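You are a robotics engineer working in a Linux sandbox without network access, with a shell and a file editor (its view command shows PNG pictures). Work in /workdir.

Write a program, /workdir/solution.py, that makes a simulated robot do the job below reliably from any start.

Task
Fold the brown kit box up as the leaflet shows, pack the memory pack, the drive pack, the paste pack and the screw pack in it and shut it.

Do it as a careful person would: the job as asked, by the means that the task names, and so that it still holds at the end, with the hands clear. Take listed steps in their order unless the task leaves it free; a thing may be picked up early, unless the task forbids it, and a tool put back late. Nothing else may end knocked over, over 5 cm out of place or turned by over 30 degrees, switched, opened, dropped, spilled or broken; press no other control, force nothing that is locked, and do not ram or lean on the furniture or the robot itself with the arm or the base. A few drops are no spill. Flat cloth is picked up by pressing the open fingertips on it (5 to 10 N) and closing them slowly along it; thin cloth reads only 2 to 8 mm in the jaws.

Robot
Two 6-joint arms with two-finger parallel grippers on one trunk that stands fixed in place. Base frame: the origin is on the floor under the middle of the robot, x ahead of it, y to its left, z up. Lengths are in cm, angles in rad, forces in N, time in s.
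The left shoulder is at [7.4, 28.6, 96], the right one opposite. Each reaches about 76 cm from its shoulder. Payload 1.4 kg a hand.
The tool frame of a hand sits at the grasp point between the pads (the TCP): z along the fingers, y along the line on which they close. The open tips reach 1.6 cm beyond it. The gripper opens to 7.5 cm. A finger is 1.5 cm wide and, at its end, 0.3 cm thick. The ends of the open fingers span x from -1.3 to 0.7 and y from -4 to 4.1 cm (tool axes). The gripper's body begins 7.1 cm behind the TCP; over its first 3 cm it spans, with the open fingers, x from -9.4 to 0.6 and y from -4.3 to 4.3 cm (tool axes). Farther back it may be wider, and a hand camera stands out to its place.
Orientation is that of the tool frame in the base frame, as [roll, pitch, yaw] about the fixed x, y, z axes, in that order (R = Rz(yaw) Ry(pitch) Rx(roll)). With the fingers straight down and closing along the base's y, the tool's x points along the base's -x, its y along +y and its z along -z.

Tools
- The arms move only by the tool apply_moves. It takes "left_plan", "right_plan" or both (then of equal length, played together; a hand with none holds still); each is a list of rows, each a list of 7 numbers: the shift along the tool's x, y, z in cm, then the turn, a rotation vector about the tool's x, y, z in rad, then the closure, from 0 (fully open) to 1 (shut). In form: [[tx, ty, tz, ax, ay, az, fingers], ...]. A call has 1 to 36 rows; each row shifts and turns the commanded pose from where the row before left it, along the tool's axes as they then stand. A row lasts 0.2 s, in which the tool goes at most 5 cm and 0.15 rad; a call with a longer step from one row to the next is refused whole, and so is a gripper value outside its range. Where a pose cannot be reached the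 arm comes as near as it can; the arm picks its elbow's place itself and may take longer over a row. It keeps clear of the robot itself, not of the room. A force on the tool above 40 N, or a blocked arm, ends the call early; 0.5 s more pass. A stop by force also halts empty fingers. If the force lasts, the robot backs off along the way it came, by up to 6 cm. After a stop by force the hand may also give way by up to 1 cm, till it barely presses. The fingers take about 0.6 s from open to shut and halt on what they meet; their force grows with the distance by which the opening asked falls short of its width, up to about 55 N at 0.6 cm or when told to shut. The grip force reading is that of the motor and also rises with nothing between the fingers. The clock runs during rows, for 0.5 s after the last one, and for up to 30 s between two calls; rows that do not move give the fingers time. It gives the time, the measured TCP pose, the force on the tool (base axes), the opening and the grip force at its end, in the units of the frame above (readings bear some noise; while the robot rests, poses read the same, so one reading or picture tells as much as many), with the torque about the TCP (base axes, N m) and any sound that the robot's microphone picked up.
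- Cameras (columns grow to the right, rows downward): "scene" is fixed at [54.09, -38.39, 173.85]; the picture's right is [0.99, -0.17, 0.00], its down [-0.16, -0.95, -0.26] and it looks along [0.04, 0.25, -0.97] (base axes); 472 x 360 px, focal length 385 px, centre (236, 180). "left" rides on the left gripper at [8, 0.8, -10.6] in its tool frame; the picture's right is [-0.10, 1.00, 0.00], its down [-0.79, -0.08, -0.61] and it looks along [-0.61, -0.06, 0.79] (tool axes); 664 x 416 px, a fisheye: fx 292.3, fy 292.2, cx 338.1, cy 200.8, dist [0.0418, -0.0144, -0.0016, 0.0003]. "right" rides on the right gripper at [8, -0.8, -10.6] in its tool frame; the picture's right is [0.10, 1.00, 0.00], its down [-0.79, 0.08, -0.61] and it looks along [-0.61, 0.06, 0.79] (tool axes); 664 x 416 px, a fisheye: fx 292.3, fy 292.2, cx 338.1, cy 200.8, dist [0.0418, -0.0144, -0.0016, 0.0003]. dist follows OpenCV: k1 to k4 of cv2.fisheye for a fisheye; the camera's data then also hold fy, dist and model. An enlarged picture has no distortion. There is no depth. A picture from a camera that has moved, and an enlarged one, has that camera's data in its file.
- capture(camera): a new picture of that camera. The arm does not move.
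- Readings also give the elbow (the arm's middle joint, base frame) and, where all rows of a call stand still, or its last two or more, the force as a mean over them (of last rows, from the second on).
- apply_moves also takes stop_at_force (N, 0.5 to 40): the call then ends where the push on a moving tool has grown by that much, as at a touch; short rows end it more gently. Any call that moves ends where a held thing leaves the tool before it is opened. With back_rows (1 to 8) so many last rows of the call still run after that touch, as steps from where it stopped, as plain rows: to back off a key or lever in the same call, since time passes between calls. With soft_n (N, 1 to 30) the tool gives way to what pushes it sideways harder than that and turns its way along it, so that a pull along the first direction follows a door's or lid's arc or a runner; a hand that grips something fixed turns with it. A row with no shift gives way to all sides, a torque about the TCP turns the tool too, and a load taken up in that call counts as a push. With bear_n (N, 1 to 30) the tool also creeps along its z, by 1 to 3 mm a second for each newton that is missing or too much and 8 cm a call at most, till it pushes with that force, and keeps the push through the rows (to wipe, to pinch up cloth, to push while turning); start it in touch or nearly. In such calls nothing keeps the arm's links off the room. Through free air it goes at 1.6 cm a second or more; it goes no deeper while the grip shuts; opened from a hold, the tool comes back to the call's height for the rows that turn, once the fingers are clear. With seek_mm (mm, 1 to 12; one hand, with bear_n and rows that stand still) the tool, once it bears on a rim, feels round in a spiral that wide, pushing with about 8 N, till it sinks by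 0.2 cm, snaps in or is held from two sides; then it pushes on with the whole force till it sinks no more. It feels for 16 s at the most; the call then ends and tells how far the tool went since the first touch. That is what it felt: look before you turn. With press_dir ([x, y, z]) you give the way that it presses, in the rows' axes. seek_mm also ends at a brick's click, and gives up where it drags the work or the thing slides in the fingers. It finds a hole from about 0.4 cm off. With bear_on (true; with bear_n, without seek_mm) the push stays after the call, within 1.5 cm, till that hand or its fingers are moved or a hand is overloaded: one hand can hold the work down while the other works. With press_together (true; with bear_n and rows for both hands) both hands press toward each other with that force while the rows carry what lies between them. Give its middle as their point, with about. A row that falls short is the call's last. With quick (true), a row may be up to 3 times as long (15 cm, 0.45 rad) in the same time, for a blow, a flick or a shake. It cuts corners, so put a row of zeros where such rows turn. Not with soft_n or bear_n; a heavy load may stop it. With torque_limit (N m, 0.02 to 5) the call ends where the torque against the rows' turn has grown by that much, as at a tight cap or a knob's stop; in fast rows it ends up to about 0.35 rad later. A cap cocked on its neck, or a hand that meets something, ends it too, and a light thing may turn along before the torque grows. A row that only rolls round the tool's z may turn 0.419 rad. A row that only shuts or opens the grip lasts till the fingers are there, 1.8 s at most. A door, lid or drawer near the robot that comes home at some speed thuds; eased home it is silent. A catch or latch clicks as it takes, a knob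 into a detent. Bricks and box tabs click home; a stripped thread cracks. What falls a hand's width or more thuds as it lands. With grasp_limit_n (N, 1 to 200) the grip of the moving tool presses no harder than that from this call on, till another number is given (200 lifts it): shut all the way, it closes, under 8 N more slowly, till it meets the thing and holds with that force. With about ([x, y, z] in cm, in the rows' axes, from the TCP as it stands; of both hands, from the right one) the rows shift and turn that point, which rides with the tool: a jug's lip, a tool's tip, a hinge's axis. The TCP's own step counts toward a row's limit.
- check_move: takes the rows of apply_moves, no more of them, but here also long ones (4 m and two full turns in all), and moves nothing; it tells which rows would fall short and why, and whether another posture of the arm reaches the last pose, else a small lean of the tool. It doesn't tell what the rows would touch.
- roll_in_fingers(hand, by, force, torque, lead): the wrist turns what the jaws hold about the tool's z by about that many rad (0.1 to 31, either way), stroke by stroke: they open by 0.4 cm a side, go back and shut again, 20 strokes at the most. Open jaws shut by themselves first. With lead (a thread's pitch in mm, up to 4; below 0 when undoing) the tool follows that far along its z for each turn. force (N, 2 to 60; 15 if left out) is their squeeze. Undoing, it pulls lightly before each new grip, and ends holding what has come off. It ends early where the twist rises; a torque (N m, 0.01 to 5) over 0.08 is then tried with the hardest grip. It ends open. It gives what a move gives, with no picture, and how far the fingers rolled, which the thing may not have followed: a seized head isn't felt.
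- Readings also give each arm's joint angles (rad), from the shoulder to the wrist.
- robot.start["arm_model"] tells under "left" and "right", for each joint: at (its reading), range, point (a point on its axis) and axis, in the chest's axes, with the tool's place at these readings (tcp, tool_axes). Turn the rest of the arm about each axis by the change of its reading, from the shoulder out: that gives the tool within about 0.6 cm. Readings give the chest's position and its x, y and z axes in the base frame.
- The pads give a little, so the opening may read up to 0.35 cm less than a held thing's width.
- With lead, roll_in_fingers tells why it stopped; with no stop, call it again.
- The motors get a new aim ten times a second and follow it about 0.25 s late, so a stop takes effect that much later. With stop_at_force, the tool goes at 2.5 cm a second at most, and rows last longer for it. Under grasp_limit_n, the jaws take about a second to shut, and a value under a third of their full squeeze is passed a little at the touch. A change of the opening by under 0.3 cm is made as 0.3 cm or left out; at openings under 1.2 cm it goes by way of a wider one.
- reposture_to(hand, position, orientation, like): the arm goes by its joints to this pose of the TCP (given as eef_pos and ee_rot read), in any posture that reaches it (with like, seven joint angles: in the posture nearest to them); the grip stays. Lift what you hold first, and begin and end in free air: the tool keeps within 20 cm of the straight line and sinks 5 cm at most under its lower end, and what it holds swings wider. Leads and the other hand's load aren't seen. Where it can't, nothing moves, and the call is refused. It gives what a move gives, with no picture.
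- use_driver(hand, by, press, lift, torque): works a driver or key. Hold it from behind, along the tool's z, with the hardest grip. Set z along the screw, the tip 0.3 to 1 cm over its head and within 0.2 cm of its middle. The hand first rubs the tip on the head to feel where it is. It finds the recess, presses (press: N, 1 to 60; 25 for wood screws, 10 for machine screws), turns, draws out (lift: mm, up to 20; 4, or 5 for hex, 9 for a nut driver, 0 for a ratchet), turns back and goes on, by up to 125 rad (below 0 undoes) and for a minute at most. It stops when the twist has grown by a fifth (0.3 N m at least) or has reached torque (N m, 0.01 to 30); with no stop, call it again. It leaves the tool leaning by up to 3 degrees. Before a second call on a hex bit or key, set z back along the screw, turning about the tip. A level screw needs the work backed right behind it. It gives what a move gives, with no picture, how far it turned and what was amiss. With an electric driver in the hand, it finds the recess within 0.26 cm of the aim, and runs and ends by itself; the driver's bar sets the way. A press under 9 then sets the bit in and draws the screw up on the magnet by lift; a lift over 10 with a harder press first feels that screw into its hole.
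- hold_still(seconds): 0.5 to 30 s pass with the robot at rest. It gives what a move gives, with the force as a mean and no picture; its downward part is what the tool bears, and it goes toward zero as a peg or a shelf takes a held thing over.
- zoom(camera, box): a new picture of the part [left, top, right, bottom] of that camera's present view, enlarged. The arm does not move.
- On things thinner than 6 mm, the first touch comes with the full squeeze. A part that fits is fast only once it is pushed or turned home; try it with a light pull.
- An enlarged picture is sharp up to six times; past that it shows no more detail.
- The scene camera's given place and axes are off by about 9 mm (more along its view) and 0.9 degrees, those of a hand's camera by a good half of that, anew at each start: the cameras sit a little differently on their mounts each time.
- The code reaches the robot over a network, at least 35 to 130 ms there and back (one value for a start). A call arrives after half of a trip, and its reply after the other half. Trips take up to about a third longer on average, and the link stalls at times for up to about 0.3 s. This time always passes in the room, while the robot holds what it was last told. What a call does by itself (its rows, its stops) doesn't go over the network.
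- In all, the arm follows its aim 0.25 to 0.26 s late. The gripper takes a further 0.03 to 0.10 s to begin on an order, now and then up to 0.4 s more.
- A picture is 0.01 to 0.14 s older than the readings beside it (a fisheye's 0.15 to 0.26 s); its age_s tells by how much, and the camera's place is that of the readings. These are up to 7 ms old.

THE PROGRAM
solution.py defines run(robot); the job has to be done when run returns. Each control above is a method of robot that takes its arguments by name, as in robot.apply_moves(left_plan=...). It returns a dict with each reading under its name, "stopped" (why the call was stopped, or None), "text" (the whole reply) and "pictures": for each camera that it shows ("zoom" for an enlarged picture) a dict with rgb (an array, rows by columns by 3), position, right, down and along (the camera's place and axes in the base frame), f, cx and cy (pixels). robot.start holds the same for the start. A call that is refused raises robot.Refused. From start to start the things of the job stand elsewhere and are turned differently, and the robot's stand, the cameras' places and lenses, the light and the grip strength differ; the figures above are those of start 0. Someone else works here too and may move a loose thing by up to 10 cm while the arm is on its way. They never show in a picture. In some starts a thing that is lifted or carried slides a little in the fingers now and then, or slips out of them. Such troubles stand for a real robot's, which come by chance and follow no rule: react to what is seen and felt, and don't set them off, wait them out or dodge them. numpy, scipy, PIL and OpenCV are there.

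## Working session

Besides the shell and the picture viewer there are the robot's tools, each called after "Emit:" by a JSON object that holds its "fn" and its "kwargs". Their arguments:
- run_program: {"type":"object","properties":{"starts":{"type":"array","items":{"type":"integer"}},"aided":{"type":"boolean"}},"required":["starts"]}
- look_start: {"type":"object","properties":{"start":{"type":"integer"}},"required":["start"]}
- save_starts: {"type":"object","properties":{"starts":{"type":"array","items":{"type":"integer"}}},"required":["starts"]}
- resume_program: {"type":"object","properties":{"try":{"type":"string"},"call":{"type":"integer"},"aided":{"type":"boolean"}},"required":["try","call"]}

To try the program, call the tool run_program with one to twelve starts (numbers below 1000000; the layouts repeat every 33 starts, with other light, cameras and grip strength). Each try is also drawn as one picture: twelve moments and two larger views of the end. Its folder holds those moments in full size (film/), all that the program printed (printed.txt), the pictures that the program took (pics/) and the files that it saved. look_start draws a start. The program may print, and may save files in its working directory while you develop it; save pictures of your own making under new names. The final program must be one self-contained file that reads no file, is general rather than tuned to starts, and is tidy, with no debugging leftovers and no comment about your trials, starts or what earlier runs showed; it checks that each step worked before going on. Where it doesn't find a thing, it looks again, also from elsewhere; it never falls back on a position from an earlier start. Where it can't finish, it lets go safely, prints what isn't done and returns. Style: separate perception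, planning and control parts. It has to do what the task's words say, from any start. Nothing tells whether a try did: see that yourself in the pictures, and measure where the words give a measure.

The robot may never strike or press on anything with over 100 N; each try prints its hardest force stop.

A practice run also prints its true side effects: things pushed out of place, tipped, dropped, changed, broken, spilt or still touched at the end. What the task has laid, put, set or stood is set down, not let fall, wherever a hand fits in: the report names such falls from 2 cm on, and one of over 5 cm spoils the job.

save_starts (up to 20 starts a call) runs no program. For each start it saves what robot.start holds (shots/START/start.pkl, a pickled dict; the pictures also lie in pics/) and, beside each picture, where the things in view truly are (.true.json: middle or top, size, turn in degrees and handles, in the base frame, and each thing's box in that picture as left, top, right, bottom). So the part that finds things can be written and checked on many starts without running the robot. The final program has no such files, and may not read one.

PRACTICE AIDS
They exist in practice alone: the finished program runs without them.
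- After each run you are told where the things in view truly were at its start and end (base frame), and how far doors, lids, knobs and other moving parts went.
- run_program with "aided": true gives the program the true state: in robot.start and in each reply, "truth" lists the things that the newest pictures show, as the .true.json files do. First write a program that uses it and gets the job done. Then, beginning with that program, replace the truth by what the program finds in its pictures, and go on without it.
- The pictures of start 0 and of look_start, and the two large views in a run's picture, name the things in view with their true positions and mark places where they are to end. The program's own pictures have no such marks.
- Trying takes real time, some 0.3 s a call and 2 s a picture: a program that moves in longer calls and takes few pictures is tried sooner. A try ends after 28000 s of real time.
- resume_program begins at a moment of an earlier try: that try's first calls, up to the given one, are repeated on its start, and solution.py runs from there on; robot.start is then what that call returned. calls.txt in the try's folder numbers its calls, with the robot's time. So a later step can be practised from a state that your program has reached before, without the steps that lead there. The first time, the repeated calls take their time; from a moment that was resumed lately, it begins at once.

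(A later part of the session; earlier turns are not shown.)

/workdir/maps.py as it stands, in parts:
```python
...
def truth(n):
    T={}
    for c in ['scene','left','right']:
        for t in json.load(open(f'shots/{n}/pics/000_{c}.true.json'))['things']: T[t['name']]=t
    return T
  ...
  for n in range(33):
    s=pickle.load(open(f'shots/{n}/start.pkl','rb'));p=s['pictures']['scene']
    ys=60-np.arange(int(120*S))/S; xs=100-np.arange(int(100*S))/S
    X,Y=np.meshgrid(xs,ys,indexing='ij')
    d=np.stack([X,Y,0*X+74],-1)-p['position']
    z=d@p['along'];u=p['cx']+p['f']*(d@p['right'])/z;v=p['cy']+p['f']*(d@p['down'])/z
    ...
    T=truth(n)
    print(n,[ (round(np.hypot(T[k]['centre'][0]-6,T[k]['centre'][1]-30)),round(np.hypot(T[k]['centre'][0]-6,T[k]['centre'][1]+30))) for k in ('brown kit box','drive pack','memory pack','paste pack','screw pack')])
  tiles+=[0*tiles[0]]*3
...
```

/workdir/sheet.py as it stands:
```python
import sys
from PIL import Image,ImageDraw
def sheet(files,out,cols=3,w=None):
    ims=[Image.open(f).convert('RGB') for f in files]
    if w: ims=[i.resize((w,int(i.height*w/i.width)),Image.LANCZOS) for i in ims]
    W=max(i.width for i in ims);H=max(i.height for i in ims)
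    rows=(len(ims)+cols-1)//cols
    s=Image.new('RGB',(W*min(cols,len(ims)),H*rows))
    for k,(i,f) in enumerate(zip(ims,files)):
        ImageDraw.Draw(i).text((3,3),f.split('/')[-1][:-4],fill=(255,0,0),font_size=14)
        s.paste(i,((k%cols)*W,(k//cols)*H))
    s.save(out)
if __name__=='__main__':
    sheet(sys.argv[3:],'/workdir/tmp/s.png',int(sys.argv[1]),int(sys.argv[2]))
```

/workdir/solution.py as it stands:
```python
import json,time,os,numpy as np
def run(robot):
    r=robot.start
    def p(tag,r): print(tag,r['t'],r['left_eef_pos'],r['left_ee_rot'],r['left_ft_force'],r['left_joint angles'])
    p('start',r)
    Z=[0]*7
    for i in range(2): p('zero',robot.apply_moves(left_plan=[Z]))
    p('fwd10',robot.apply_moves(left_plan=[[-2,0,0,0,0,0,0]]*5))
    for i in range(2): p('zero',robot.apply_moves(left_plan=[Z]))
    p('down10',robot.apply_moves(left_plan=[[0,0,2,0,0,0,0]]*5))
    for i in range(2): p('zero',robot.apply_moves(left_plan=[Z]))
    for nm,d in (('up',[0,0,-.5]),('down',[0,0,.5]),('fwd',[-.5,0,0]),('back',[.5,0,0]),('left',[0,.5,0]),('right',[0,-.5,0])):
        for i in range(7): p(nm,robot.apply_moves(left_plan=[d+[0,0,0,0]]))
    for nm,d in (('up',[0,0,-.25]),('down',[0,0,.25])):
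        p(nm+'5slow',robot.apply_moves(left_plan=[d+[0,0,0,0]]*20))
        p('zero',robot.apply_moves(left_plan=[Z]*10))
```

View /workdir/tmp/s.png

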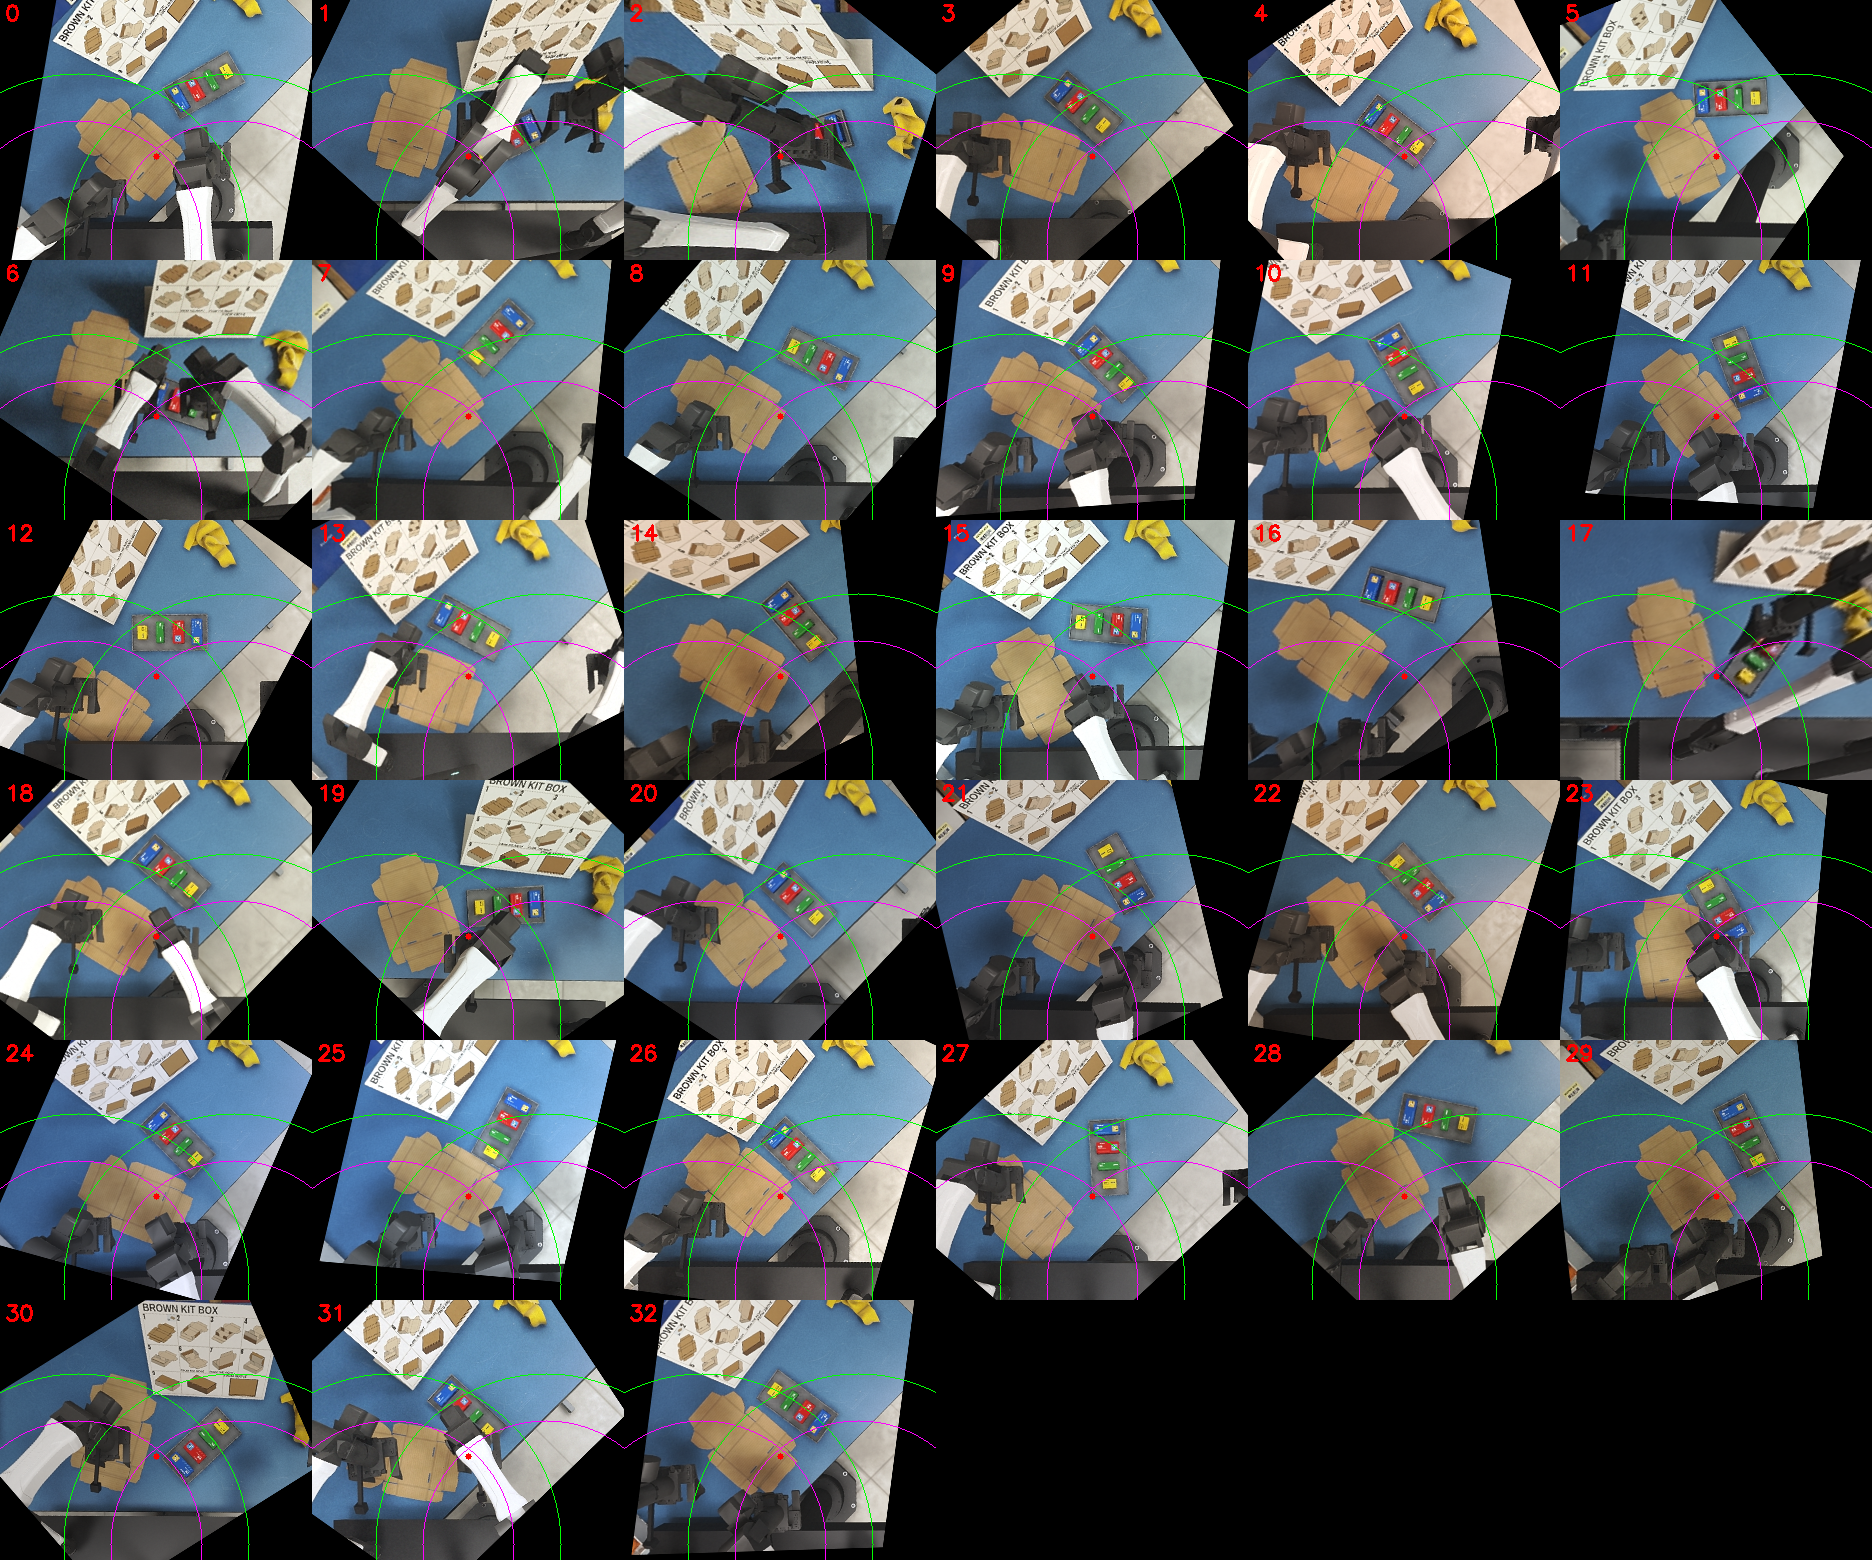

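```bash
mkdir -p /workdir/dev; cd /workdir; cat > dev/kin.py <<'E'
import numpy as np
from scipy.spatial.transform import Rotation

# ---------------------------------------------------------------- geometry

def unit(v):
    v = np.asarray(v, float)
    return v / np.linalg.norm(v)


def turn(vec):
    return Rotation.from_rotvec(np.asarray(vec, float)).as_matrix()


def turn_vec(R):
    return Rotation.from_matrix(R).as_rotvec()


def rx(a):
    c, s = np.cos(a), np.sin(a)
    return np.array([[1, 0, 0], [0, c, -s], [0, s, c]])


def ry(a):
    c, s = np.cos(a), np.sin(a)
    return np.array([[c, 0, s], [0, 1, 0], [-s, 0, c]])


def rz(a):
    c, s = np.cos(a), np.sin(a)
    return np.array([[c, -s, 0], [s, c, 0], [0, 0, 1]])


def pose(p=(0, 0, 0), R=None):
    T = np.eye(4)
    T[:3, 3] = p
    if R is not None:
        T[:3, :3] = R
    return T


def inv(T):
    return pose(-T[:3, :3].T @ T[:3, 3], T[:3, :3].T)


def apply(T, pts):
    return np.asarray(pts, float) @ T[:3, :3].T + T[:3, 3]


def blend(A, B, s):
    return pose(A[:3, 3] + s * (B[:3, 3] - A[:3, 3]),
                A[:3, :3] @ turn(s * turn_vec(A[:3, :3].T @ B[:3, :3])))


def gap(A, B):
    """Distance and angle between two poses."""
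    c = (np.trace(A[:3, :3].T @ B[:3, :3]) - 1) / 2
    return np.linalg.norm(A[:3, 3] - B[:3, 3]), np.arccos(np.clip(c, -1, 1))


def wrap(a):
    return (a + np.pi) % (2 * np.pi) - np.pi


# ---------------------------------------------------------------- arm model

MIRROR = {"left": -1, "right": 1}
UPPER, FORE, FORE_BEND = 26.4, np.hypot(24.5, 6.0), np.arctan2(6.0, 24.5)
WRIST, HAND, HAND_SIDE, SHOULDER_OUT, SHOULDER_Z = 7.4, 16.63, 4.4, 2.0, 96.0
TOOL_AXES = np.array([[0, 0, 1.0], [0, 1, 0], [-1, 0, 0]])
Q_LOW = np.array([-2.583, -1.536, 0.035, -1.536, 0.035, -2.059])
Q_HIGH = np.array([3.019, 2.059, 3.054, 1.536, 3.107, 2.059])


def arm_base(side):
    return np.array([6.0, -30.0 * MIRROR[side], SHOULDER_Z])


def arm_chain(side, q):
    """Joint points, joint axes and tool pose at the joint angles q."""
    m = MIRROR[side]
    R1 = rz(m * q[0])
    R2 = R1 @ ry(q[1])
    R3 = R1 @ ry(q[1] + q[2] - np.pi / 2)
    R4 = R3 @ ry(q[3])
    R5 = R4 @ rz(-m * (q[4] - np.pi / 2))
    R6 = R5 @ rx(m * q[5])
    base = arm_base(side)
    shoulder = base + R1[:, 0] * SHOULDER_OUT
    elbow = shoulder + R2[:, 2] * UPPER
    pitch = elbow + R3 @ [24.5, 0, 6.0]
    wrist = pitch + R4[:, 0] * WRIST
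    tool = pose(wrist + R6 @ [HAND, 0, -HAND_SIDE], R6 @ TOOL_AXES)
    points = np.array([base, shoulder, elbow, pitch, wrist, wrist])
    axes = np.array([m * R1[:, 2], R1[:, 1], R1[:, 1], R1[:, 1], -m * R4[:, 2], m * R5[:, 0]])
    return points, axes, tool


def forward(side, q):
    return arm_chain(side, q)[2]


def jacobian(side, q):
    points, axes, tool = arm_chain(side, q)
    return np.vstack([np.cross(axes, tool[:3, 3] - points).T, axes.T])


def inverse(side, T):
    """Joint angles for tool poses (4x4, or stacked) and their least margin to a limit."""
    m = MIRROR[side]
    T = np.asarray(T)
    X, Y, Z = T[..., :3, 0], T[..., :3, 1], T[..., :3, 2]
    w = T[..., :3, 3] - HAND * Z - HAND_SIDE * X - arm_base(side)
    yaw = np.arctan2(w[..., 1], w[..., 0])
    c, s = np.cos(yaw), np.sin(yaw)
    pitch = np.arctan2(-Z[..., 2], c * Z[..., 0] + s * Z[..., 1])
    pitch = wrap(pitch - 1.2) + 1.2
    across = lambda v: -s * v[..., 0] + c * v[..., 1]
    swing = np.arcsin(np.clip(across(Z), -1, 1))
    roll = np.arctan2(across(X), across(Y))
    r = np.hypot(w[..., 0], w[..., 1]) - SHOULDER_OUT - WRIST * np.cos(pitch)
    h = w[..., 2] + WRIST * np.sin(pitch)
    d = np.hypot(r, h)
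    bend = np.arccos(np.clip((d * d - UPPER ** 2 - FORE ** 2) / (2 * UPPER * FORE), -1, 1))
    q2 = np.arctan2(r, h) - np.arctan2(FORE * np.sin(bend), UPPER + FORE * np.cos(bend))
    q3 = bend + FORE_BEND
    q = np.stack([m * yaw, q2, q3, pitch + np.pi / 2 - q2 - q3, np.pi / 2 - m * swing, m * roll], -1)
    margin = np.minimum(q - Q_LOW, Q_HIGH - q).min(-1)
    return q, np.minimum(margin, (UPPER + FORE - d) * 0.12)
E
python3 - <<'E'
import sys;sys.path.insert(0,'dev')
from kin import *
import pickle,re
np.set_printoptions(precision=4,suppress=True,linewidth=150)
for n in range(4):
  s=pickle.load(open(f'shots/{n}/start.pkl','rb'))
  for side in MIRROR:
    q=np.array(s[side+'_joint angles'])[[0,1,3,4,5,6]]
    T=pose(s[side+'_eef_pos'],Rotation.from_euler('xyz',s[side+'_ee_rot']).as_matrix())
    print(gap(forward(side,q),T),inverse(side,T)[0]-q,inverse(side,T)[1])
rng=np.random.default_rng(0)
for side in MIRROR:
  for i in range(3):
    q=np.array([.3,.6,1.2,.5,1.57,0])+rng.uniform(-.7,.7,6); print(inverse(side,forward(side,q))[0]-q)
L=open('runs/005_start25/printed.txt').read().strip().split('\n')
steps=[[0,0,0]]*3+[[-10,0,0]]+[[0,0,0]]*2+[[0,0,10]]+[[0,0,0]]*2
for d in ([0,0,-.5],[0,0,.5],[-.5,0,0],[.5,0,0],[0,.5,0],[0,-.5,0]): steps+=[d]*7
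steps+=[[0,0,-5],[0,0,0],[0,0,5],[0,0,0]]
C=None
for l,d in zip(L,steps):
    v=[eval(x) for x in re.findall(r'\[.*?\]',l)]
    T=pose(v[0],Rotation.from_euler('xyz',v[1]).as_matrix())
    if C is None: C=T
    C=C@pose(d)
    q=inverse('left',T)[0];qc=inverse('left',C)[0]
    print(l.split()[0].ljust(9),qc-q, np.round(jacobian('left',q)[:3].T@v[2]/100,2))
E
```

```text
(np.float64(0.033815469410209846), np.float64(0.0009195881931833951)) [-0.0009  0.0009 -0.002   0.0017 -0.0004 -0.0004] 0.28428009254563924
(np.float64(0.031214083869753915), np.float64(0.001015375571665801)) [-0.0006 -0.0009  0.0005 -0.0004  0.0003 -0.0011] 0.2604320842240506
(np.float64(0.028913958739313954), np.float64(0.001488577471580518)) [-0.0002 -0.0011  0.0019 -0.0009 -0.0014 -0.0008] 0.176893516734427
(np.float64(0.03234550519144019), np.float64(0.0014123324479510568)) [-0.0004  0.0014 -0.0008 -0.0001 -0.0012 -0.    ] 0.2620778177180476
(np.float64(0.033543344127627175), np.float64(0.0018429752514974905)) [ 0.0007  0.0017 -0.0011  0.0011 -0.0005  0.0013] 0.09688761760891818
(np.float64(0.027309015757126427), np.float64(0.0004400437129140215)) [ 0.0009 -0.      0.      0.     -0.0001  0.0005] 0.23599090637342468
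(np.float64(0.06588629722553238), np.float64(0.001280735646355832)) [-0.0008  0.0012 -0.002  -0.0002  0.0005 -0.0002] 0.30424316103011906
(np.float64(0.04573781928773111), np.float64(0.0005028241990934242)) [ 0.0003 -0.0004  0.0021 -0.0014  0.0001 -0.0001] 0.33443355876084113
[ 0.  0. -0.  0.  0.  0.]
[-0. -0.  0. -0.  0.  0.]
[ 0.  0.  0. -0.  0.  0.]
[ 0. -0.  0. -0.  0. -0.]
[ 0. -0.  0.  0.  0.  0.]
[ 0. -0.  0. -0.  0. -0.]
start     [0. 0. 0. 0. 0. 0.] [-0.02  0.    0.14  0.13  0.02 -0.02]
zero      [ 0.0003  0.0008 -0.0011  0.0003 -0.     -0.0019] [ 0.12 -0.1  -0.07  0.01 -0.07  0.01]
zero      [ 0.0003  0.0008 -0.0011  0.0003 -0.     -0.0019] [-0.2   0.01  0.17  0.16  0.1  -0.04]
fwd10     [-0.0045  0.0245 -0.0324  0.0168 -0.0025 -0.0087] [ 0.21  1.28  2.48  2.2   0.04 -0.19]
zero      [-0.0045  0.0231 -0.0299  0.0165 -0.003  -0.0086] [-0.29  0.86  1.53  1.3   0.2  -0.15]
zero      [-0.0043  0.0235 -0.0305  0.0167 -0.003  -0.0084] [ 0.04  0.71  1.67  1.6   0.06 -0.15]
down10    [-0.0035  0.0163  0.0014 -0.0027 -0.0035 -0.0056] [ 0.17 -0.29 -0.36 -0.2  -0.08  0.04]
zero      [-0.0035  0.0156  0.0021 -0.0035 -0.003  -0.0056] [ 0.17 -0.25  0.03  0.2  -0.08 -0.  ]
zero      [-0.0033  0.0158  0.0017 -0.0033 -0.003  -0.0054] [ 0.02 -0.72 -0.36  0.08 -0.04 -0.  ]
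up        [-0.0027  0.0122 -0.0118  0.0063 -0.0024 -0.0049] [ 0.34  1.08  2.05  1.5  -0.07 -0.11]
up        [-0.0016  0.0063 -0.01    0.0103 -0.0024 -0.0038] [ 0.57  0.8   1.48  1.07 -0.18 -0.05]
up        [-0.0013  0.0029 -0.0077  0.007  -0.0023 -0.0035] [ 0.27  1.24  2.24  1.61 -0.03 -0.13]
up        [-0.0017 -0.0007 -0.0035  0.0063 -0.0023 -0.0039] [ 0.59  0.87  1.47  1.03 -0.18 -0.04]
up        [-0.0011 -0.0044 -0.0016  0.0037 -0.0022 -0.0033] [-0.05  0.29  1.05  0.96  0.05 -0.09]
up        [-0.0017 -0.0062 -0.0137  0.0113 -0.0034 -0.0039] [ 0.15  0.56  0.61  0.3  -0.03 -0.02]
up        [-0.001  -0.0077 -0.0171  0.0091 -0.002  -0.0032] [ 0.26  0.47  0.23 -0.07 -0.08  0.03]
down      [-0.0026 -0.0062 -0.0011 -0.0067 -0.0029 -0.0048] [-0.09 -0.19 -0.41 -0.32  0.02  0.02]
down      [-0.0015 -0.0033  0.0107 -0.0133 -0.0026 -0.0038] [ 0.08 -0.63 -0.97 -0.65 -0.07  0.07]
down      [-0.0019  0.0005  0.0146 -0.0112 -0.0032 -0.0041] [ 0.37 -0.92 -0.9  -0.38 -0.19  0.07]
down      [-0.0024  0.004   0.0019 -0.0065 -0.0031 -0.0046] [-0.21 -0.41 -0.55 -0.33  0.06  0.01]
down      [-0.0016  0.0077 -0.0018 -0.0055 -0.0014 -0.0038] [ 0.08 -0.46 -0.4  -0.12 -0.05  0.02]
down      [-0.0013  0.0112  0.0007 -0.0053 -0.0024 -0.0034] [ 0.01 -0.81 -0.65 -0.16 -0.05  0.02]
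down      [-0.0027  0.0132  0.0052 -0.0042 -0.003  -0.0048] [-0.06 -0.45 -0.25  0.03  0.   -0.  ]
fwd       [-0.0041  0.0135 -0.0165  0.0052 -0.0023 -0.0062] [ 0.02  1.91  3.33  2.36  0.1  -0.22]
fwd       [-0.0031  0.0148 -0.0138  0.0097 -0.0033 -0.0072] [ 0.2   1.1   1.82  1.28 -0.02 -0.1 ]
fwd       [-0.0064  0.014  -0.0121  0.0087 -0.0033 -0.0105] [ 0.4   0.91  1.97  1.61 -0.1  -0.11]
fwd       [-0.0056  0.0113 -0.0071  0.0072 -0.0037 -0.0097] [ 0.42  0.31  1.34  1.34 -0.13 -0.08]
fwd       [-0.0051  0.0126 -0.0098  0.0079 -0.0032 -0.0092] [ 0.39  1.67  3.32  2.77 -0.05 -0.21]
fwd       [-0.0083  0.0126 -0.0063  0.0043 -0.0032 -0.0125] [ 0.49  1.45  2.98  2.58 -0.1  -0.19]
fwd       [-0.0073  0.0121 -0.0089  0.0075 -0.0031 -0.0114] [ 0.71  1.57  3.01  2.62 -0.18 -0.17]
back      [-0.003  -0.0117  0.0078 -0.0056 -0.0032 -0.0052] [-0.14 -1.06 -2.7  -2.53 -0.01  0.21]
back      [-0.0001 -0.0246  0.01   -0.0082 -0.0033 -0.0023] [ 0.26 -0.51 -1.66 -1.62 -0.13  0.16]
back      [ 0.0011 -0.0235  0.0134 -0.0096 -0.0037  0.0021] [ 0.11 -1.12 -1.99 -1.55 -0.1   0.15]
back      [ 0.0051 -0.0194  0.005  -0.007  -0.0028  0.0061] [ 0.19 -0.04 -0.35 -0.37 -0.08  0.05]
back      [ 0.0059 -0.0235  0.0142 -0.0121 -0.0027  0.0069] [-0.36 -0.51 -1.67 -1.53  0.1   0.1 ]
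back      [ 0.0049 -0.0194  0.0112 -0.0114 -0.0034  0.0047] [-0.77 -0.36 -1.83 -1.77  0.27  0.08]
back      [ 0.0045 -0.0147  0.0024 -0.0056 -0.002   0.0055] [-0.1  -0.47 -1.47 -1.28  0.01  0.11]
left      [-0.0015 -0.0182  0.0048 -0.0082 -0.0025 -0.0037] [ 0.15 -0.84 -1.85 -1.43 -0.11  0.15]
left      [-0.0066 -0.0195  0.005  -0.0052 -0.0035 -0.0088] [ 0.19 -0.83 -1.59 -1.15 -0.12  0.12]
left      [-0.0039 -0.0195  0.0054 -0.0057 -0.0037 -0.0081] [-0.05 -0.62 -1.88 -1.58 -0.02  0.13]
left      [-0.0071 -0.0156  0.0056 -0.007  -0.003  -0.0093] [ 0.14 -0.36 -1.72 -1.57 -0.09  0.15]
left      [-0.008  -0.0183  0.0098 -0.0111 -0.0041 -0.0122] [ 0.21 -0.36 -1.3  -1.13 -0.11  0.12]
left      [-0.0062 -0.0184  0.0113 -0.0125 -0.0043 -0.0104] [ 0.2  -0.57 -1.46 -1.15 -0.11  0.11]
left      [-0.0076 -0.0189  0.0118 -0.0125 -0.0045 -0.0098] [ 0.13 -0.6  -1.81 -1.48 -0.09  0.13]
right     [-0.0006 -0.0114 -0.0026 -0.0074 -0.0036 -0.0018] [-0.22  0.86  1.    0.47  0.13 -0.06]
right     [ 0.0046 -0.0017 -0.0061 -0.0009 -0.0026  0.0044] [-0.13  0.29  0.54  0.37  0.07 -0.04]
right     [ 0.0031  0.008  -0.0087  0.0049 -0.003   0.0041] [-0.23  1.21  1.79  1.08  0.15 -0.12]
right     [ 0.0044  0.0157 -0.0159  0.0075 -0.0034  0.0033] [-0.1   0.93  2.17  1.67  0.1  -0.15]
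right     [ 0.0041  0.0167 -0.0142  0.0092 -0.0034  0.0051] [-0.38  0.41  1.35  1.16  0.18 -0.14]
right     [ 0.0036  0.0151 -0.0145  0.0093 -0.0027  0.0047] [-0.01  0.96  2.24  1.75  0.06 -0.16]
right     [ 0.0045  0.0124 -0.0087  0.0061 -0.0028  0.0036] [-0.23  0.9   2.31  1.89  0.15 -0.19]
up5slow   [ 0.0039 -0.0152 -0.0098  0.0079 -0.0024  0.0029] [-0.21  0.67  0.46  0.05  0.12 -0.03]
zero      [ 0.0033 -0.0138 -0.011   0.0095 -0.0034  0.0023] [-0.34  0.42  0.17 -0.11  0.15 -0.03]
down5slow [ 0.0011  0.0131  0.0062 -0.0068 -0.0019  0.0022] [-0.15 -0.59 -0.27  0.1   0.03 -0.02]
zero      [ 0.0012  0.0137  0.0048 -0.006  -0.0019  0.0023] [-0.18 -0.5  -0.4  -0.1   0.05 -0.  ]
```

```bash
cd /workdir; cat > dev/ctl0.py <<'E'
from kin import *
import json
SIDES=("left","right")
FRICTION=np.array([0.005,0.016,0.011,0.008,0.006,0.007])
np.set_printoptions(precision=2,suppress=True,linewidth=170)
def aim_tool(z,x):
    z=unit(z); x=unit(np.asarray(x,float)-np.dot(x,z)*z)
    return np.stack([x,np.cross(z,x),z],1)
class Rig:
    def __init__(s,robot,aim=None):
        s.robot=robot; s.T={};s.q={};s.read(robot.start)
        s.aim={k:s.T[k].copy() for k in SIDES}
        s.goal={k:s.T[k].copy() for k in SIDES}
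        s.lead={k:np.zeros(6) for k in SIDES}
        s.grip={k:(0.0 if robot.start[k+'_grip_width']>7 else 1-robot.start[k+'_grip_width']/7.5) for k in SIDES}
        s.truth={}
        if aim is not None:
            for k in SIDES: s.aim[k]=np.array(aim[k]); s.goal[k]=s.aim[k].copy(); s.grip[k]=aim['grip'][k]
        s.take(robot.start)
    def take(s,r):
        for t in r.get('truth',[]) or []: s.truth[t['name'].replace('brown kit box ','')]=t
    def read(s,r):
        s.r=r
        for k in SIDES:
            s.T[k]=pose(r[k+'_eef_pos'],Rotation.from_euler('xyz',r[k+'_ee_rot']).as_matrix())
            s.q[k]=inverse(k,s.T[k])[0]
    def send(s,aims,grips,**kw):
        n=len(next(iter(aims.values())))
        for a in range(0,n,36):
            plans={}
            for k,A in aims.items():
                rows=[]
                for T,g in zip(A[a:a+36],grips[k][a:a+36]):
                    D=inv(s.aim[k])@T; s.aim[k]=T
                    rows.append([*map(float,D[:3,3]),*map(float,turn_vec(D[:3,:3])),float(g)]); s.grip[k]=g
                plans[k+'_plan']=rows
            r=s.robot.apply_moves(**plans,**kw); s.read(r); s.take(r)
            odd=[l for l in r['text'].split('\n') if not l.startswith(('t:','left_','right_','chest','left joints','right joints'))]
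            if odd or r['stopped']: print('  !!',r['stopped'],odd)
            if r['stopped']: return r
        return r
    def follow(s,paths,step=2.0,astep=0.08,grip=None,joint=False,comp=1.0,**kw):
        """paths: side -> list of poses (equal count)"""
        n=len(next(iter(paths.values()))); Q={k:[] for k in paths}; last=dict(s.goal); G={k:[] for k in paths}
        for i in range(n):
            m=1
            for k in paths:
                d,a=gap(last[k],paths[k][i]); m=max(m,int(np.ceil(max(d/step,a/astep)*(1.4 if joint else 1))))
            for k in paths:
                q0,q1=inverse(k,last[k])[0],inverse(k,paths[k][i])[0]
                for j in range(1,m+1):
                    if joint: q=q0+(q1-q0)*j/m; mg=inverse(k,paths[k][i])[1]
                    else: q,mg=inverse(k,blend(last[k],paths[k][i],j/m))
                    if mg<0.0 and j==m: print('  margin',k,i,mg,q)
                    Q[k].append(q)
                last[k]=paths[k][i]
        aims={}
        for k in paths:
            prev=inverse(k,s.goal[k])[0]; aims[k]=[]
            for q in Q[k]:
                s.lead[k]=np.clip(s.lead[k]+6*(q-prev),-FRICTION,FRICTION); prev=q
                aims[k].append(forward(k,np.clip(q+comp*s.lead[k],Q_LOW+.003,Q_HIGH-.003)))
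            s.goal[k]=paths[k][-1]
            G[k]=[(grip or {}).get(k,s.grip[k])]*len(aims[k])
        return s.send(aims,G,**kw)
    def go(s,k,T,grip=None,**kw):
        return s.follow({k:T if isinstance(T,list) else [T]},grip=None if grip is None else {k:grip},**kw)
    def settle(s,k,n=3,tol=0.12):
        want=inverse(k,s.goal[k])[0]; extra=np.zeros(6)
        for i in range(n):
            e=want-s.q[k]
            if gap(s.T[k],s.goal[k])[0]<tol: break
            big=np.abs(e)>0.002
            s.lead[k]=np.where(big,np.where(np.sign(e)==np.sign(s.lead[k]),s.lead[k]+e,np.sign(e)*FRICTION*0.8),s.lead[k]*0.7)
            s.send({k:[forward(k,want+s.lead[k])]},{k:[s.grip[k]]})
        return gap(s.T[k],s.goal[k])
    def fingers(s,k,g,**kw):
        return s.send({k:[s.aim[k]]},{k:[g]},**kw)
    def cap(s,cam):
        r=s.robot.capture(camera=cam); s.take(r); return r['pictures'][cam]
    def zoom(s,cam,box):
        r=s.robot.zoom(camera=cam,box=[float(b) for b in box]); s.take(r); return r['pictures']['zoom']
    def scene_at(s,p,half):
        c=s.robot.start['pictures']['scene'] if 'scene' in s.robot.start['pictures'] else getattr(s,'sc',None)
        if c is None: c=s.sc=s.cap('scene')
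        d=np.asarray(p)-c['position'];z=d@c['along'];u=c['cx']+c['f']*(d@c['right'])/z;v=c['cy']+c['f']*(d@c['down'])/z;h=half*c['f']/z
        return s.zoom('scene',[max(0,u-h*1.3),max(0,v-h),min(472,u+h*1.3),min(360,v+h)])
    def state(s):
        return json.dumps({**{k:np.round(s.aim[k],6).tolist() for k in SIDES},'grip':s.grip})
E
cat > mk.sh <<'E'
#!/bin/bash
# concatenate dev files into solution.py
cd /workdir; cat "$@" | grep -v -E '^from (kin|ctl0|[a-z0-9_]+_dev) import \*' > solution.py
E
chmod +x mk.sh
cat > dev/e1.py <<'E'
def run(robot):
    g=Rig(robot)
    down=aim_tool([0,0,-1],[-1,0,0])
    g.follow({'left':[pose([25,45,95],down)],'right':[pose([35,-35,95],down)]},joint=True)
    for k in SIDES: print(gap(g.T[k],g.goal[k]),g.settle(k))
    g.scene_at([47,10,74],24)
    for p in ([40,-3,74],[52,20,74],[38,16,74],[54,3,74]): g.scene_at(p,13)
    z=unit([0.75,0.66,0])
    for x,gr in (([0,0,-1],0),([0,0,-1],1),(np.cross(z,[0,0,1]),1),(-np.cross(z,[0,0,1]),0)):
        T=pose([52,8,95],aim_tool(z,x))
        g.go('right',T,joint=True,grip=gr); print(gap(g.T['right'],T),g.settle('right'),g.q['right'])
        g.scene_at(T[:3,3]-10*z,16); g.scene_at(T[:3,3]-3*z,6)
        g.cap('right')
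E
./mk.sh dev/kin.py dev/ctl0.py dev/e1.py
```

```text
(no output)
```

Emit:
{"fn": "run_program", "kwargs": {"starts": [25]}}

```text
start 25: the program ran to its end; ended at 43 s after 35 calls; force stops 0; side effects: none; picture: runs/006_start25/film.png
truly, at the start (base frame, cm): brown kit box middle [44.1, 6.3, 74.1], turned -32.0 degrees; memory pack middle [69.1, -14.9, 75.2], turned -120.0 degrees; brown kit box inside top [44.2, 6.4, 74.3], turned -32.0 degrees; drive pack middle [75.2, -18.4, 75.2], turned -120.0 degrees; paste pack middle [63.0, -11.4, 75.3], turned -120.0 degrees; screw pack middle [57.2, -8.1, 75.3], turned -120.0 degrees; brown kit box left side middle [34.2, 12.3, 74.1], turned to 0.0 degrees (shut 90.0, open 0.0); brown kit box left front ear middle [29.6, 4.9, 74.1], turned to -0.0 degrees (shut 90.0, open 0.0); brown kit box front wall middle [39.6, -1.0, 74.1], turned to -0.0 degrees (shut 90.0, open 0.0); brown kit box left back ear middle [38.7, 19.6, 74.1], turned to 0.0 degrees (shut 90.0, open 0.0); brown kit box wall top middle [38.1, -3.4, 74.1], turned to -0.0 degrees (shut 90.0, open 0.0); brown kit box inner wall middle [36.7, -5.7, 74.1], turned to -0.0 degrees (shut 90.0, open 0.0); brown kit box back wall middle [48.6, 13.6, 74.1], turned to -0.0 degrees (shut 90.0, open 0.0); brown kit box left lid wing middle [44.0, 26.2, 74.1], turned to 0.0 degrees (shut 90.0, open 0.0); brown kit box right side middle [53.9, 0.2, 74.1], turned to 0.0 degrees (shut 90.0, open 0.0); brown kit box right front ear middle [49.3, -7.2, 74.1], turned to -0.0 degrees (shut 90.0, open 0.0)
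truly, at the end (base frame, cm): brown kit box middle [44.1, 6.3, 74.1], turned -32.0 degrees; memory pack middle [69.1, -14.9, 75.2], turned -120.0 degrees; brown kit box inside top [44.2, 6.4, 74.3], turned -32.0 degrees; drive pack middle [75.2, -18.4, 75.2], turned -120.0 degrees; paste pack middle [63.0, -11.4, 75.3], turned -120.0 degrees; screw pack middle [57.2, -8.1, 75.3], turned -120.0 degrees; brown kit box back wall middle [48.6, 13.6, 74.1], turned to -0.0 degrees (shut 90.0, open 0.0); brown kit box right back ear middle [58.4, 7.5, 74.1], turned to 0.0 degrees (shut 90.0, open 0.0); brown kit box right side middle [53.9, 0.2, 74.1], turned to 0.0 degrees (shut 90.0, open 0.0); brown kit box lid middle [52.8, 20.4, 74.1], turned to -0.0 degrees (shut 90.0, open 0.0); brown kit box right lid wing middle [61.8, 15.2, 74.1], turned to 0.0 degrees (shut 90.0, open 0.0); brown kit box front wall middle [39.6, -1.0, 74.1], turned to -0.0 degrees (shut 90.0, open 0.0); brown kit box right front ear middle [49.3, -7.2, 74.1], turned to -0.0 degrees (shut 90.0, open 0.0); brown kit box left back ear middle [38.7, 19.6, 74.1], turned to 0.0 degrees (shut 90.0, open 0.0); brown kit box left side middle [34.2, 12.3, 74.1], turned to 0.0 degrees (shut 90.0, open 0.0); brown kit box wall top middle [38.1, -3.4, 74.1], turned to -0.0 degrees (shut 90.0, open 0.0)
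truly, parts that move: brown kit box left side turns from 90 (shut) to 0 (open) degrees: 0 at the start, 0 to 0 on the way, 0 at the end; brown kit box left front ear turns from 90 (shut) to 0 (open) degrees: -0 at the start, -0 to -0 on the way, -0 at the end; brown kit box front wall turns from 90 (shut) to 0 (open) degrees: -0 at the start, -0 to -0 on the way, -0 at the end; brown kit box left back ear turns from 90 (shut) to 0 (open) degrees: 0 at the start, 0 to 0 on the way, 0 at the end; brown kit box wall top turns from 90 (shut) to 0 (open) degrees: -0 at the start, -0 to -0 on the way, -0 at the end; brown kit box inner wall turns from 90 (shut) to 0 (open) degrees: -0 at the start, -0 to -0 on the way, -0 at the end; brown kit box back wall turns from 90 (shut) to 0 (open) degrees: -0 at the start, -0 to -0 on the way, -0 at the end; brown kit box left lid wing turns from 90 (shut) to 0 (open) degrees: 0 at the start, 0 to 0 on the way, 0 at the end
(np.float64(0.1754992877478456), np.float64(0.002624098876577418)) (np.float64(0.09899494936611418), np.float64(0.004410798238653309))
(np.float64(0.3054504869860278), np.float64(0.019134292046639727)) (np.float64(0.11357816691600289), np.float64(0.0024648785975103227))
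(np.float64(0.37868192457523425), np.float64(0.017396584310720983)) (np.float64(0.03741657386773957), np.float64(0.0015631898363841375)) [ 0.68  0.64  1.95 -1.02  1.53  0.  ]
(np.float64(0.10816653826391393), np.float64(0.005847627895848799)) (np.float64(0.10816653826391393), np.float64(0.005847627895848799)) [ 0.68  0.64  1.95 -1.02  1.52 -0.  ]
(np.float64(0.6491532946846987), np.float64(0.014465514629698138)) (np.float64(0.09110433579143852), np.float64(0.0038921921620894604)) [ 0.78  0.77  1.96 -1.16  1.63 -1.57]
(np.float64(0.44933283877322583), np.float64(0.014273325148210569)) (np.float64(0.10295630140987333), np.float64(0.0038568438716962846)) [ 0.58  0.78  1.94 -1.14  1.43  1.57]
```

```bash
cd /workdir; ls runs/006_start25/pics/*.png | xargs -n1 basename | tr '\n' ' '; python3 sheet.py 4 472 $(ls runs/006_start25/pics/*zoom.png | tail -8)
```

```text
000_left.png 000_right.png 000_scene.png 009_zoom.png 010_zoom.png 011_zoom.png 012_zoom.png 013_zoom.png 018_zoom.png 019_zoom.png 020_right.png 022_zoom.png 023_zoom.png 024_right.png 029_zoom.png 030_zoom.png 031_right.png 038_zoom.png 039_zoom.png 040_right.png 
```

View /workdir/tmp/s.png

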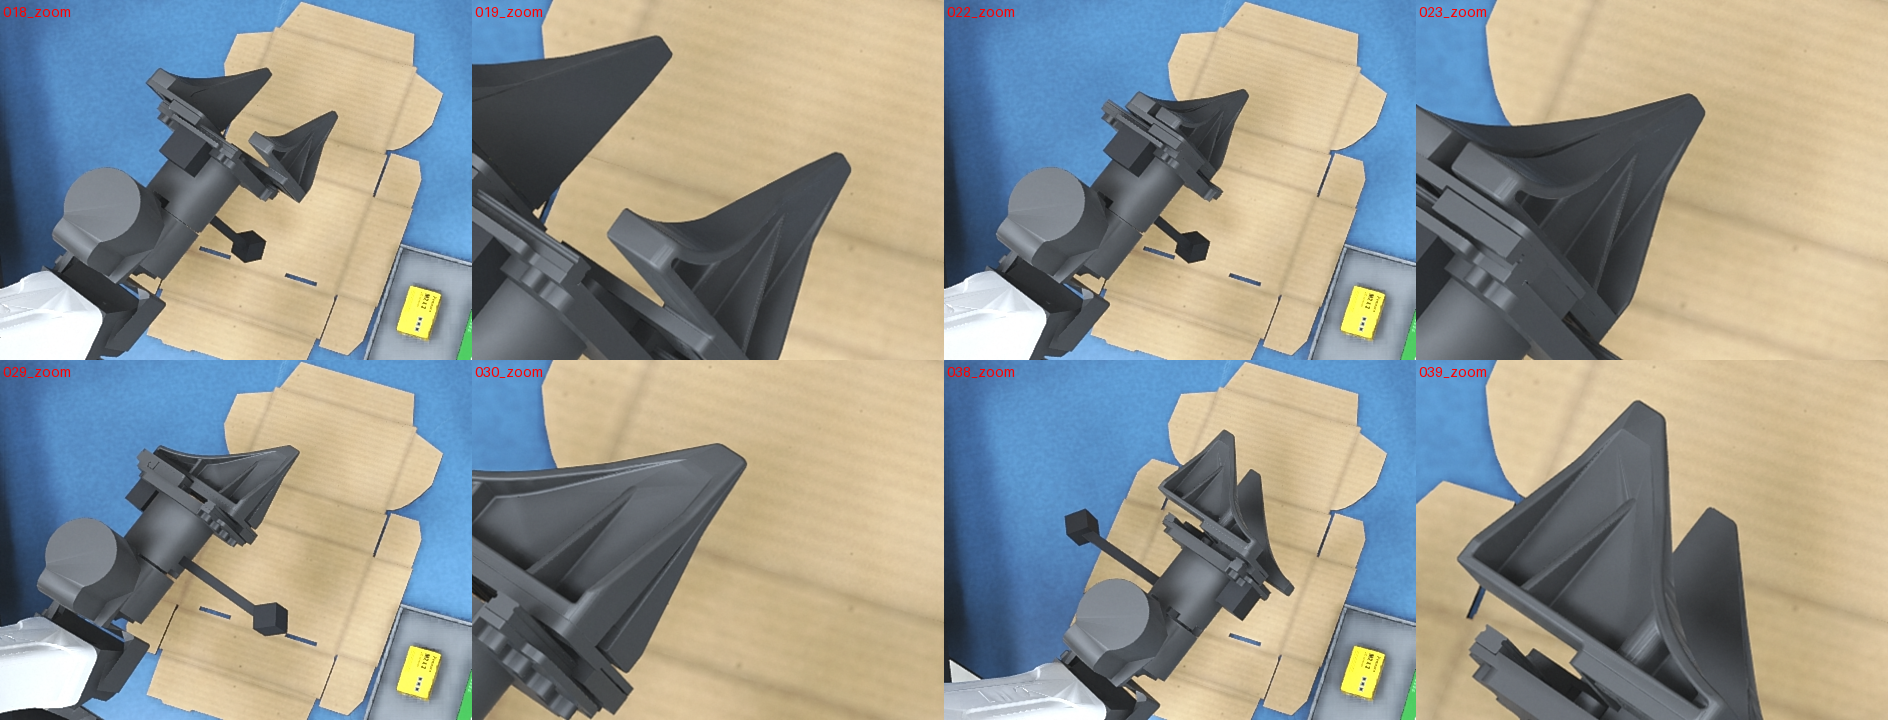

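```bash
cd /workdir; cat > dev/util.py <<'E'
import json,numpy as np,cv2,glob,pickle
from PIL import Image
from kin import *
np.set_printoptions(precision=2,suppress=True,linewidth=170)
def load(f):
    f=f.replace('.png','').replace('.json','')
    p=json.load(open(f+'.json'))
    for k in ('position','right','down','along','dist'):
        if k in p: p[k]=np.array(p[k])
    p['rgb']=np.array(Image.open(f+'.png').convert('RGB')); return p
def cam_pose(p):
    U,_,Vt=np.linalg.svd(np.stack([p['right'],p['down'],p['along']],1)); return pose(p['position'],U@Vt)
def proj(p,pts,C=None):
    d=apply(inv(cam_pose(p) if C is None else C),pts)
    if p.get('model')=='fisheye':
        r=np.hypot(d[...,0],d[...,1])+1e-9; t=np.arctan2(r,d[...,2]); k=p['dist']
        s=t*(1+k[0]*t**2+k[1]*t**4+k[2]*t**6+k[3]*t**8)/r
        return np.stack([p['cx']+p['f']*s*d[...,0],p['cy']+p['fy']*s*d[...,1]],-1)
    return np.stack([p['cx']+p['f']*d[...,0]/d[...,2],p['cy']+p['f']*d[...,1]/d[...,2]],-1)
E
python3 - <<'E'
import sys;sys.path.insert(0,'dev')
from util import *
B=pose([44.1,6.3,74.25],rz(np.radians(-32)))
S=40
us=np.arange(-16*S,16*S)/S; vs=28-np.arange(0,46*S)/S
U,V=np.meshgrid(us,vs); P=apply(B,np.stack([U,V,0*U],-1))
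acc=np.zeros(U.shape+(3,));w=np.zeros(U.shape)
for f in range(9,14):
    p=load(f'runs/006_start25/pics/{f:03d}_zoom'); x=proj(p,P).astype('f4')
    im=cv2.remap(p['rgb'],x[...,0]-.5,x[...,1]-.5,cv2.INTER_CUBIC)
    m=((x[...,0]>2)&(x[...,0]<469)&(x[...,1]>2)&(x[...,1]<357))*(0.01 if f==9 else 1)
    acc+=im*m[...,None];w+=m
im=(acc/np.maximum(w,1e-6)[...,None]).astype('u1')
np.save('tmp/rect.npy',im)
f=im.astype(float); m=((f[...,0]-f[...,2])>-5).astype('u1')
m=cv2.morphologyEx(m,cv2.MORPH_OPEN,np.ones((3,3)))
cs,_=cv2.findContours(m,cv2.RETR_CCOMP,cv2.CHAIN_APPROX_NONE)
for c in sorted(cs,key=lambda c:-len(c))[:4]:
    a=cv2.approxPolyDP(c,2.5,True)[:,0]
    print([(round(float(us[x]),2),round(float(vs[y]),2)) for x,y in a])
Image.fromarray(im).resize((832,1196)).save('tmp/s.png')
E
```

```text
[(7.05, 24.98), (-6.8, 24.6), (-6.95, 24.38), (-7.92, 20.75), (-8.47, 20.52), (-8.5, 19.95), (-11.65, 18.6), (-12.35, 18.2), (-12.25, 14.22), (-11.5, 12.78), (-10.6, 11.45), (-9.75, 10.57), (-8.97, 10.1), (-8.35, 9.95), (-8.25, 9.82), (-8.25, 9.5), (-8.68, 9.23), (-8.55, 4.82), (-8.68, 4.27), (-8.82, 4.38), (-8.93, 9.3), (-9.05, 9.68), (-12.22, 9.57), (-13.18, 7.62), (-13.07, 4.38), (-13.28, 4.0), (-13.15, -3.43), (-13.05, -7.4), (-12.82, -7.88), (-12.78, -11.52), (-11.72, -13.48), (-8.62, -13.45), (-8.47, -13.35), (-8.43, -12.6), (-7.92, -12.8), (-7.53, -17.62), (-7.4, -17.83), (-5.8, -17.8), (-5.6, -17.98), (-2.38, -17.98), (-2.23, -17.77), (-1.82, -17.7), (4.2, -17.58), (4.55, -17.85), (7.47, -17.8), (7.65, -17.75), (7.88, -17.5), (9.5, -17.45), (9.6, -17.33), (9.8, -12.4), (9.9, -12.3), (10.18, -12.27), (10.28, -12.08), (10.47, -12.98), (13.62, -12.92), (14.57, -11.08), (14.57, -7.15), (14.75, -6.95), (14.68, -0.7), (14.53, 1.5), (14.47, 4.62), (14.28, 4.93), (14.18, 8.3),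 (13.1, 10.23), (9.95, 10.15), (9.9, 8.45), (10.0, 4.85), (9.88, 4.75), (9.72, 4.98), (9.6, 9.6), (9.53, 9.8), (9.25, 9.9), (9.2, 10.15), (9.32, 10.4), (9.93, 10.57), (10.55, 11.0), (11.43, 11.93), (12.18, 13.12), (13.0, 14.93), (12.93, 18.75), (12.88, 18.9), (9.05, 20.4), (8.95, 21.0), (8.47, 21.1), (8.35, 21.25), (7.2, 24.82)]
[(7.67, -6.77), (7.62, -6.95), (7.45, -7.02), (4.15, -7.08), (4.03, -6.95), (4.1, -6.65), (7.55, -6.55)]
[(-2.38, -6.98), (-2.4, -7.15), (-2.58, -7.25), (-5.85, -7.3), (-6.0, -7.17), (-5.97, -6.95), (-5.67, -6.85), (-2.58, -6.77)]
[(-16.0, 27.35), (-14.1, 28.0), (-16.0, 28.0)]
```

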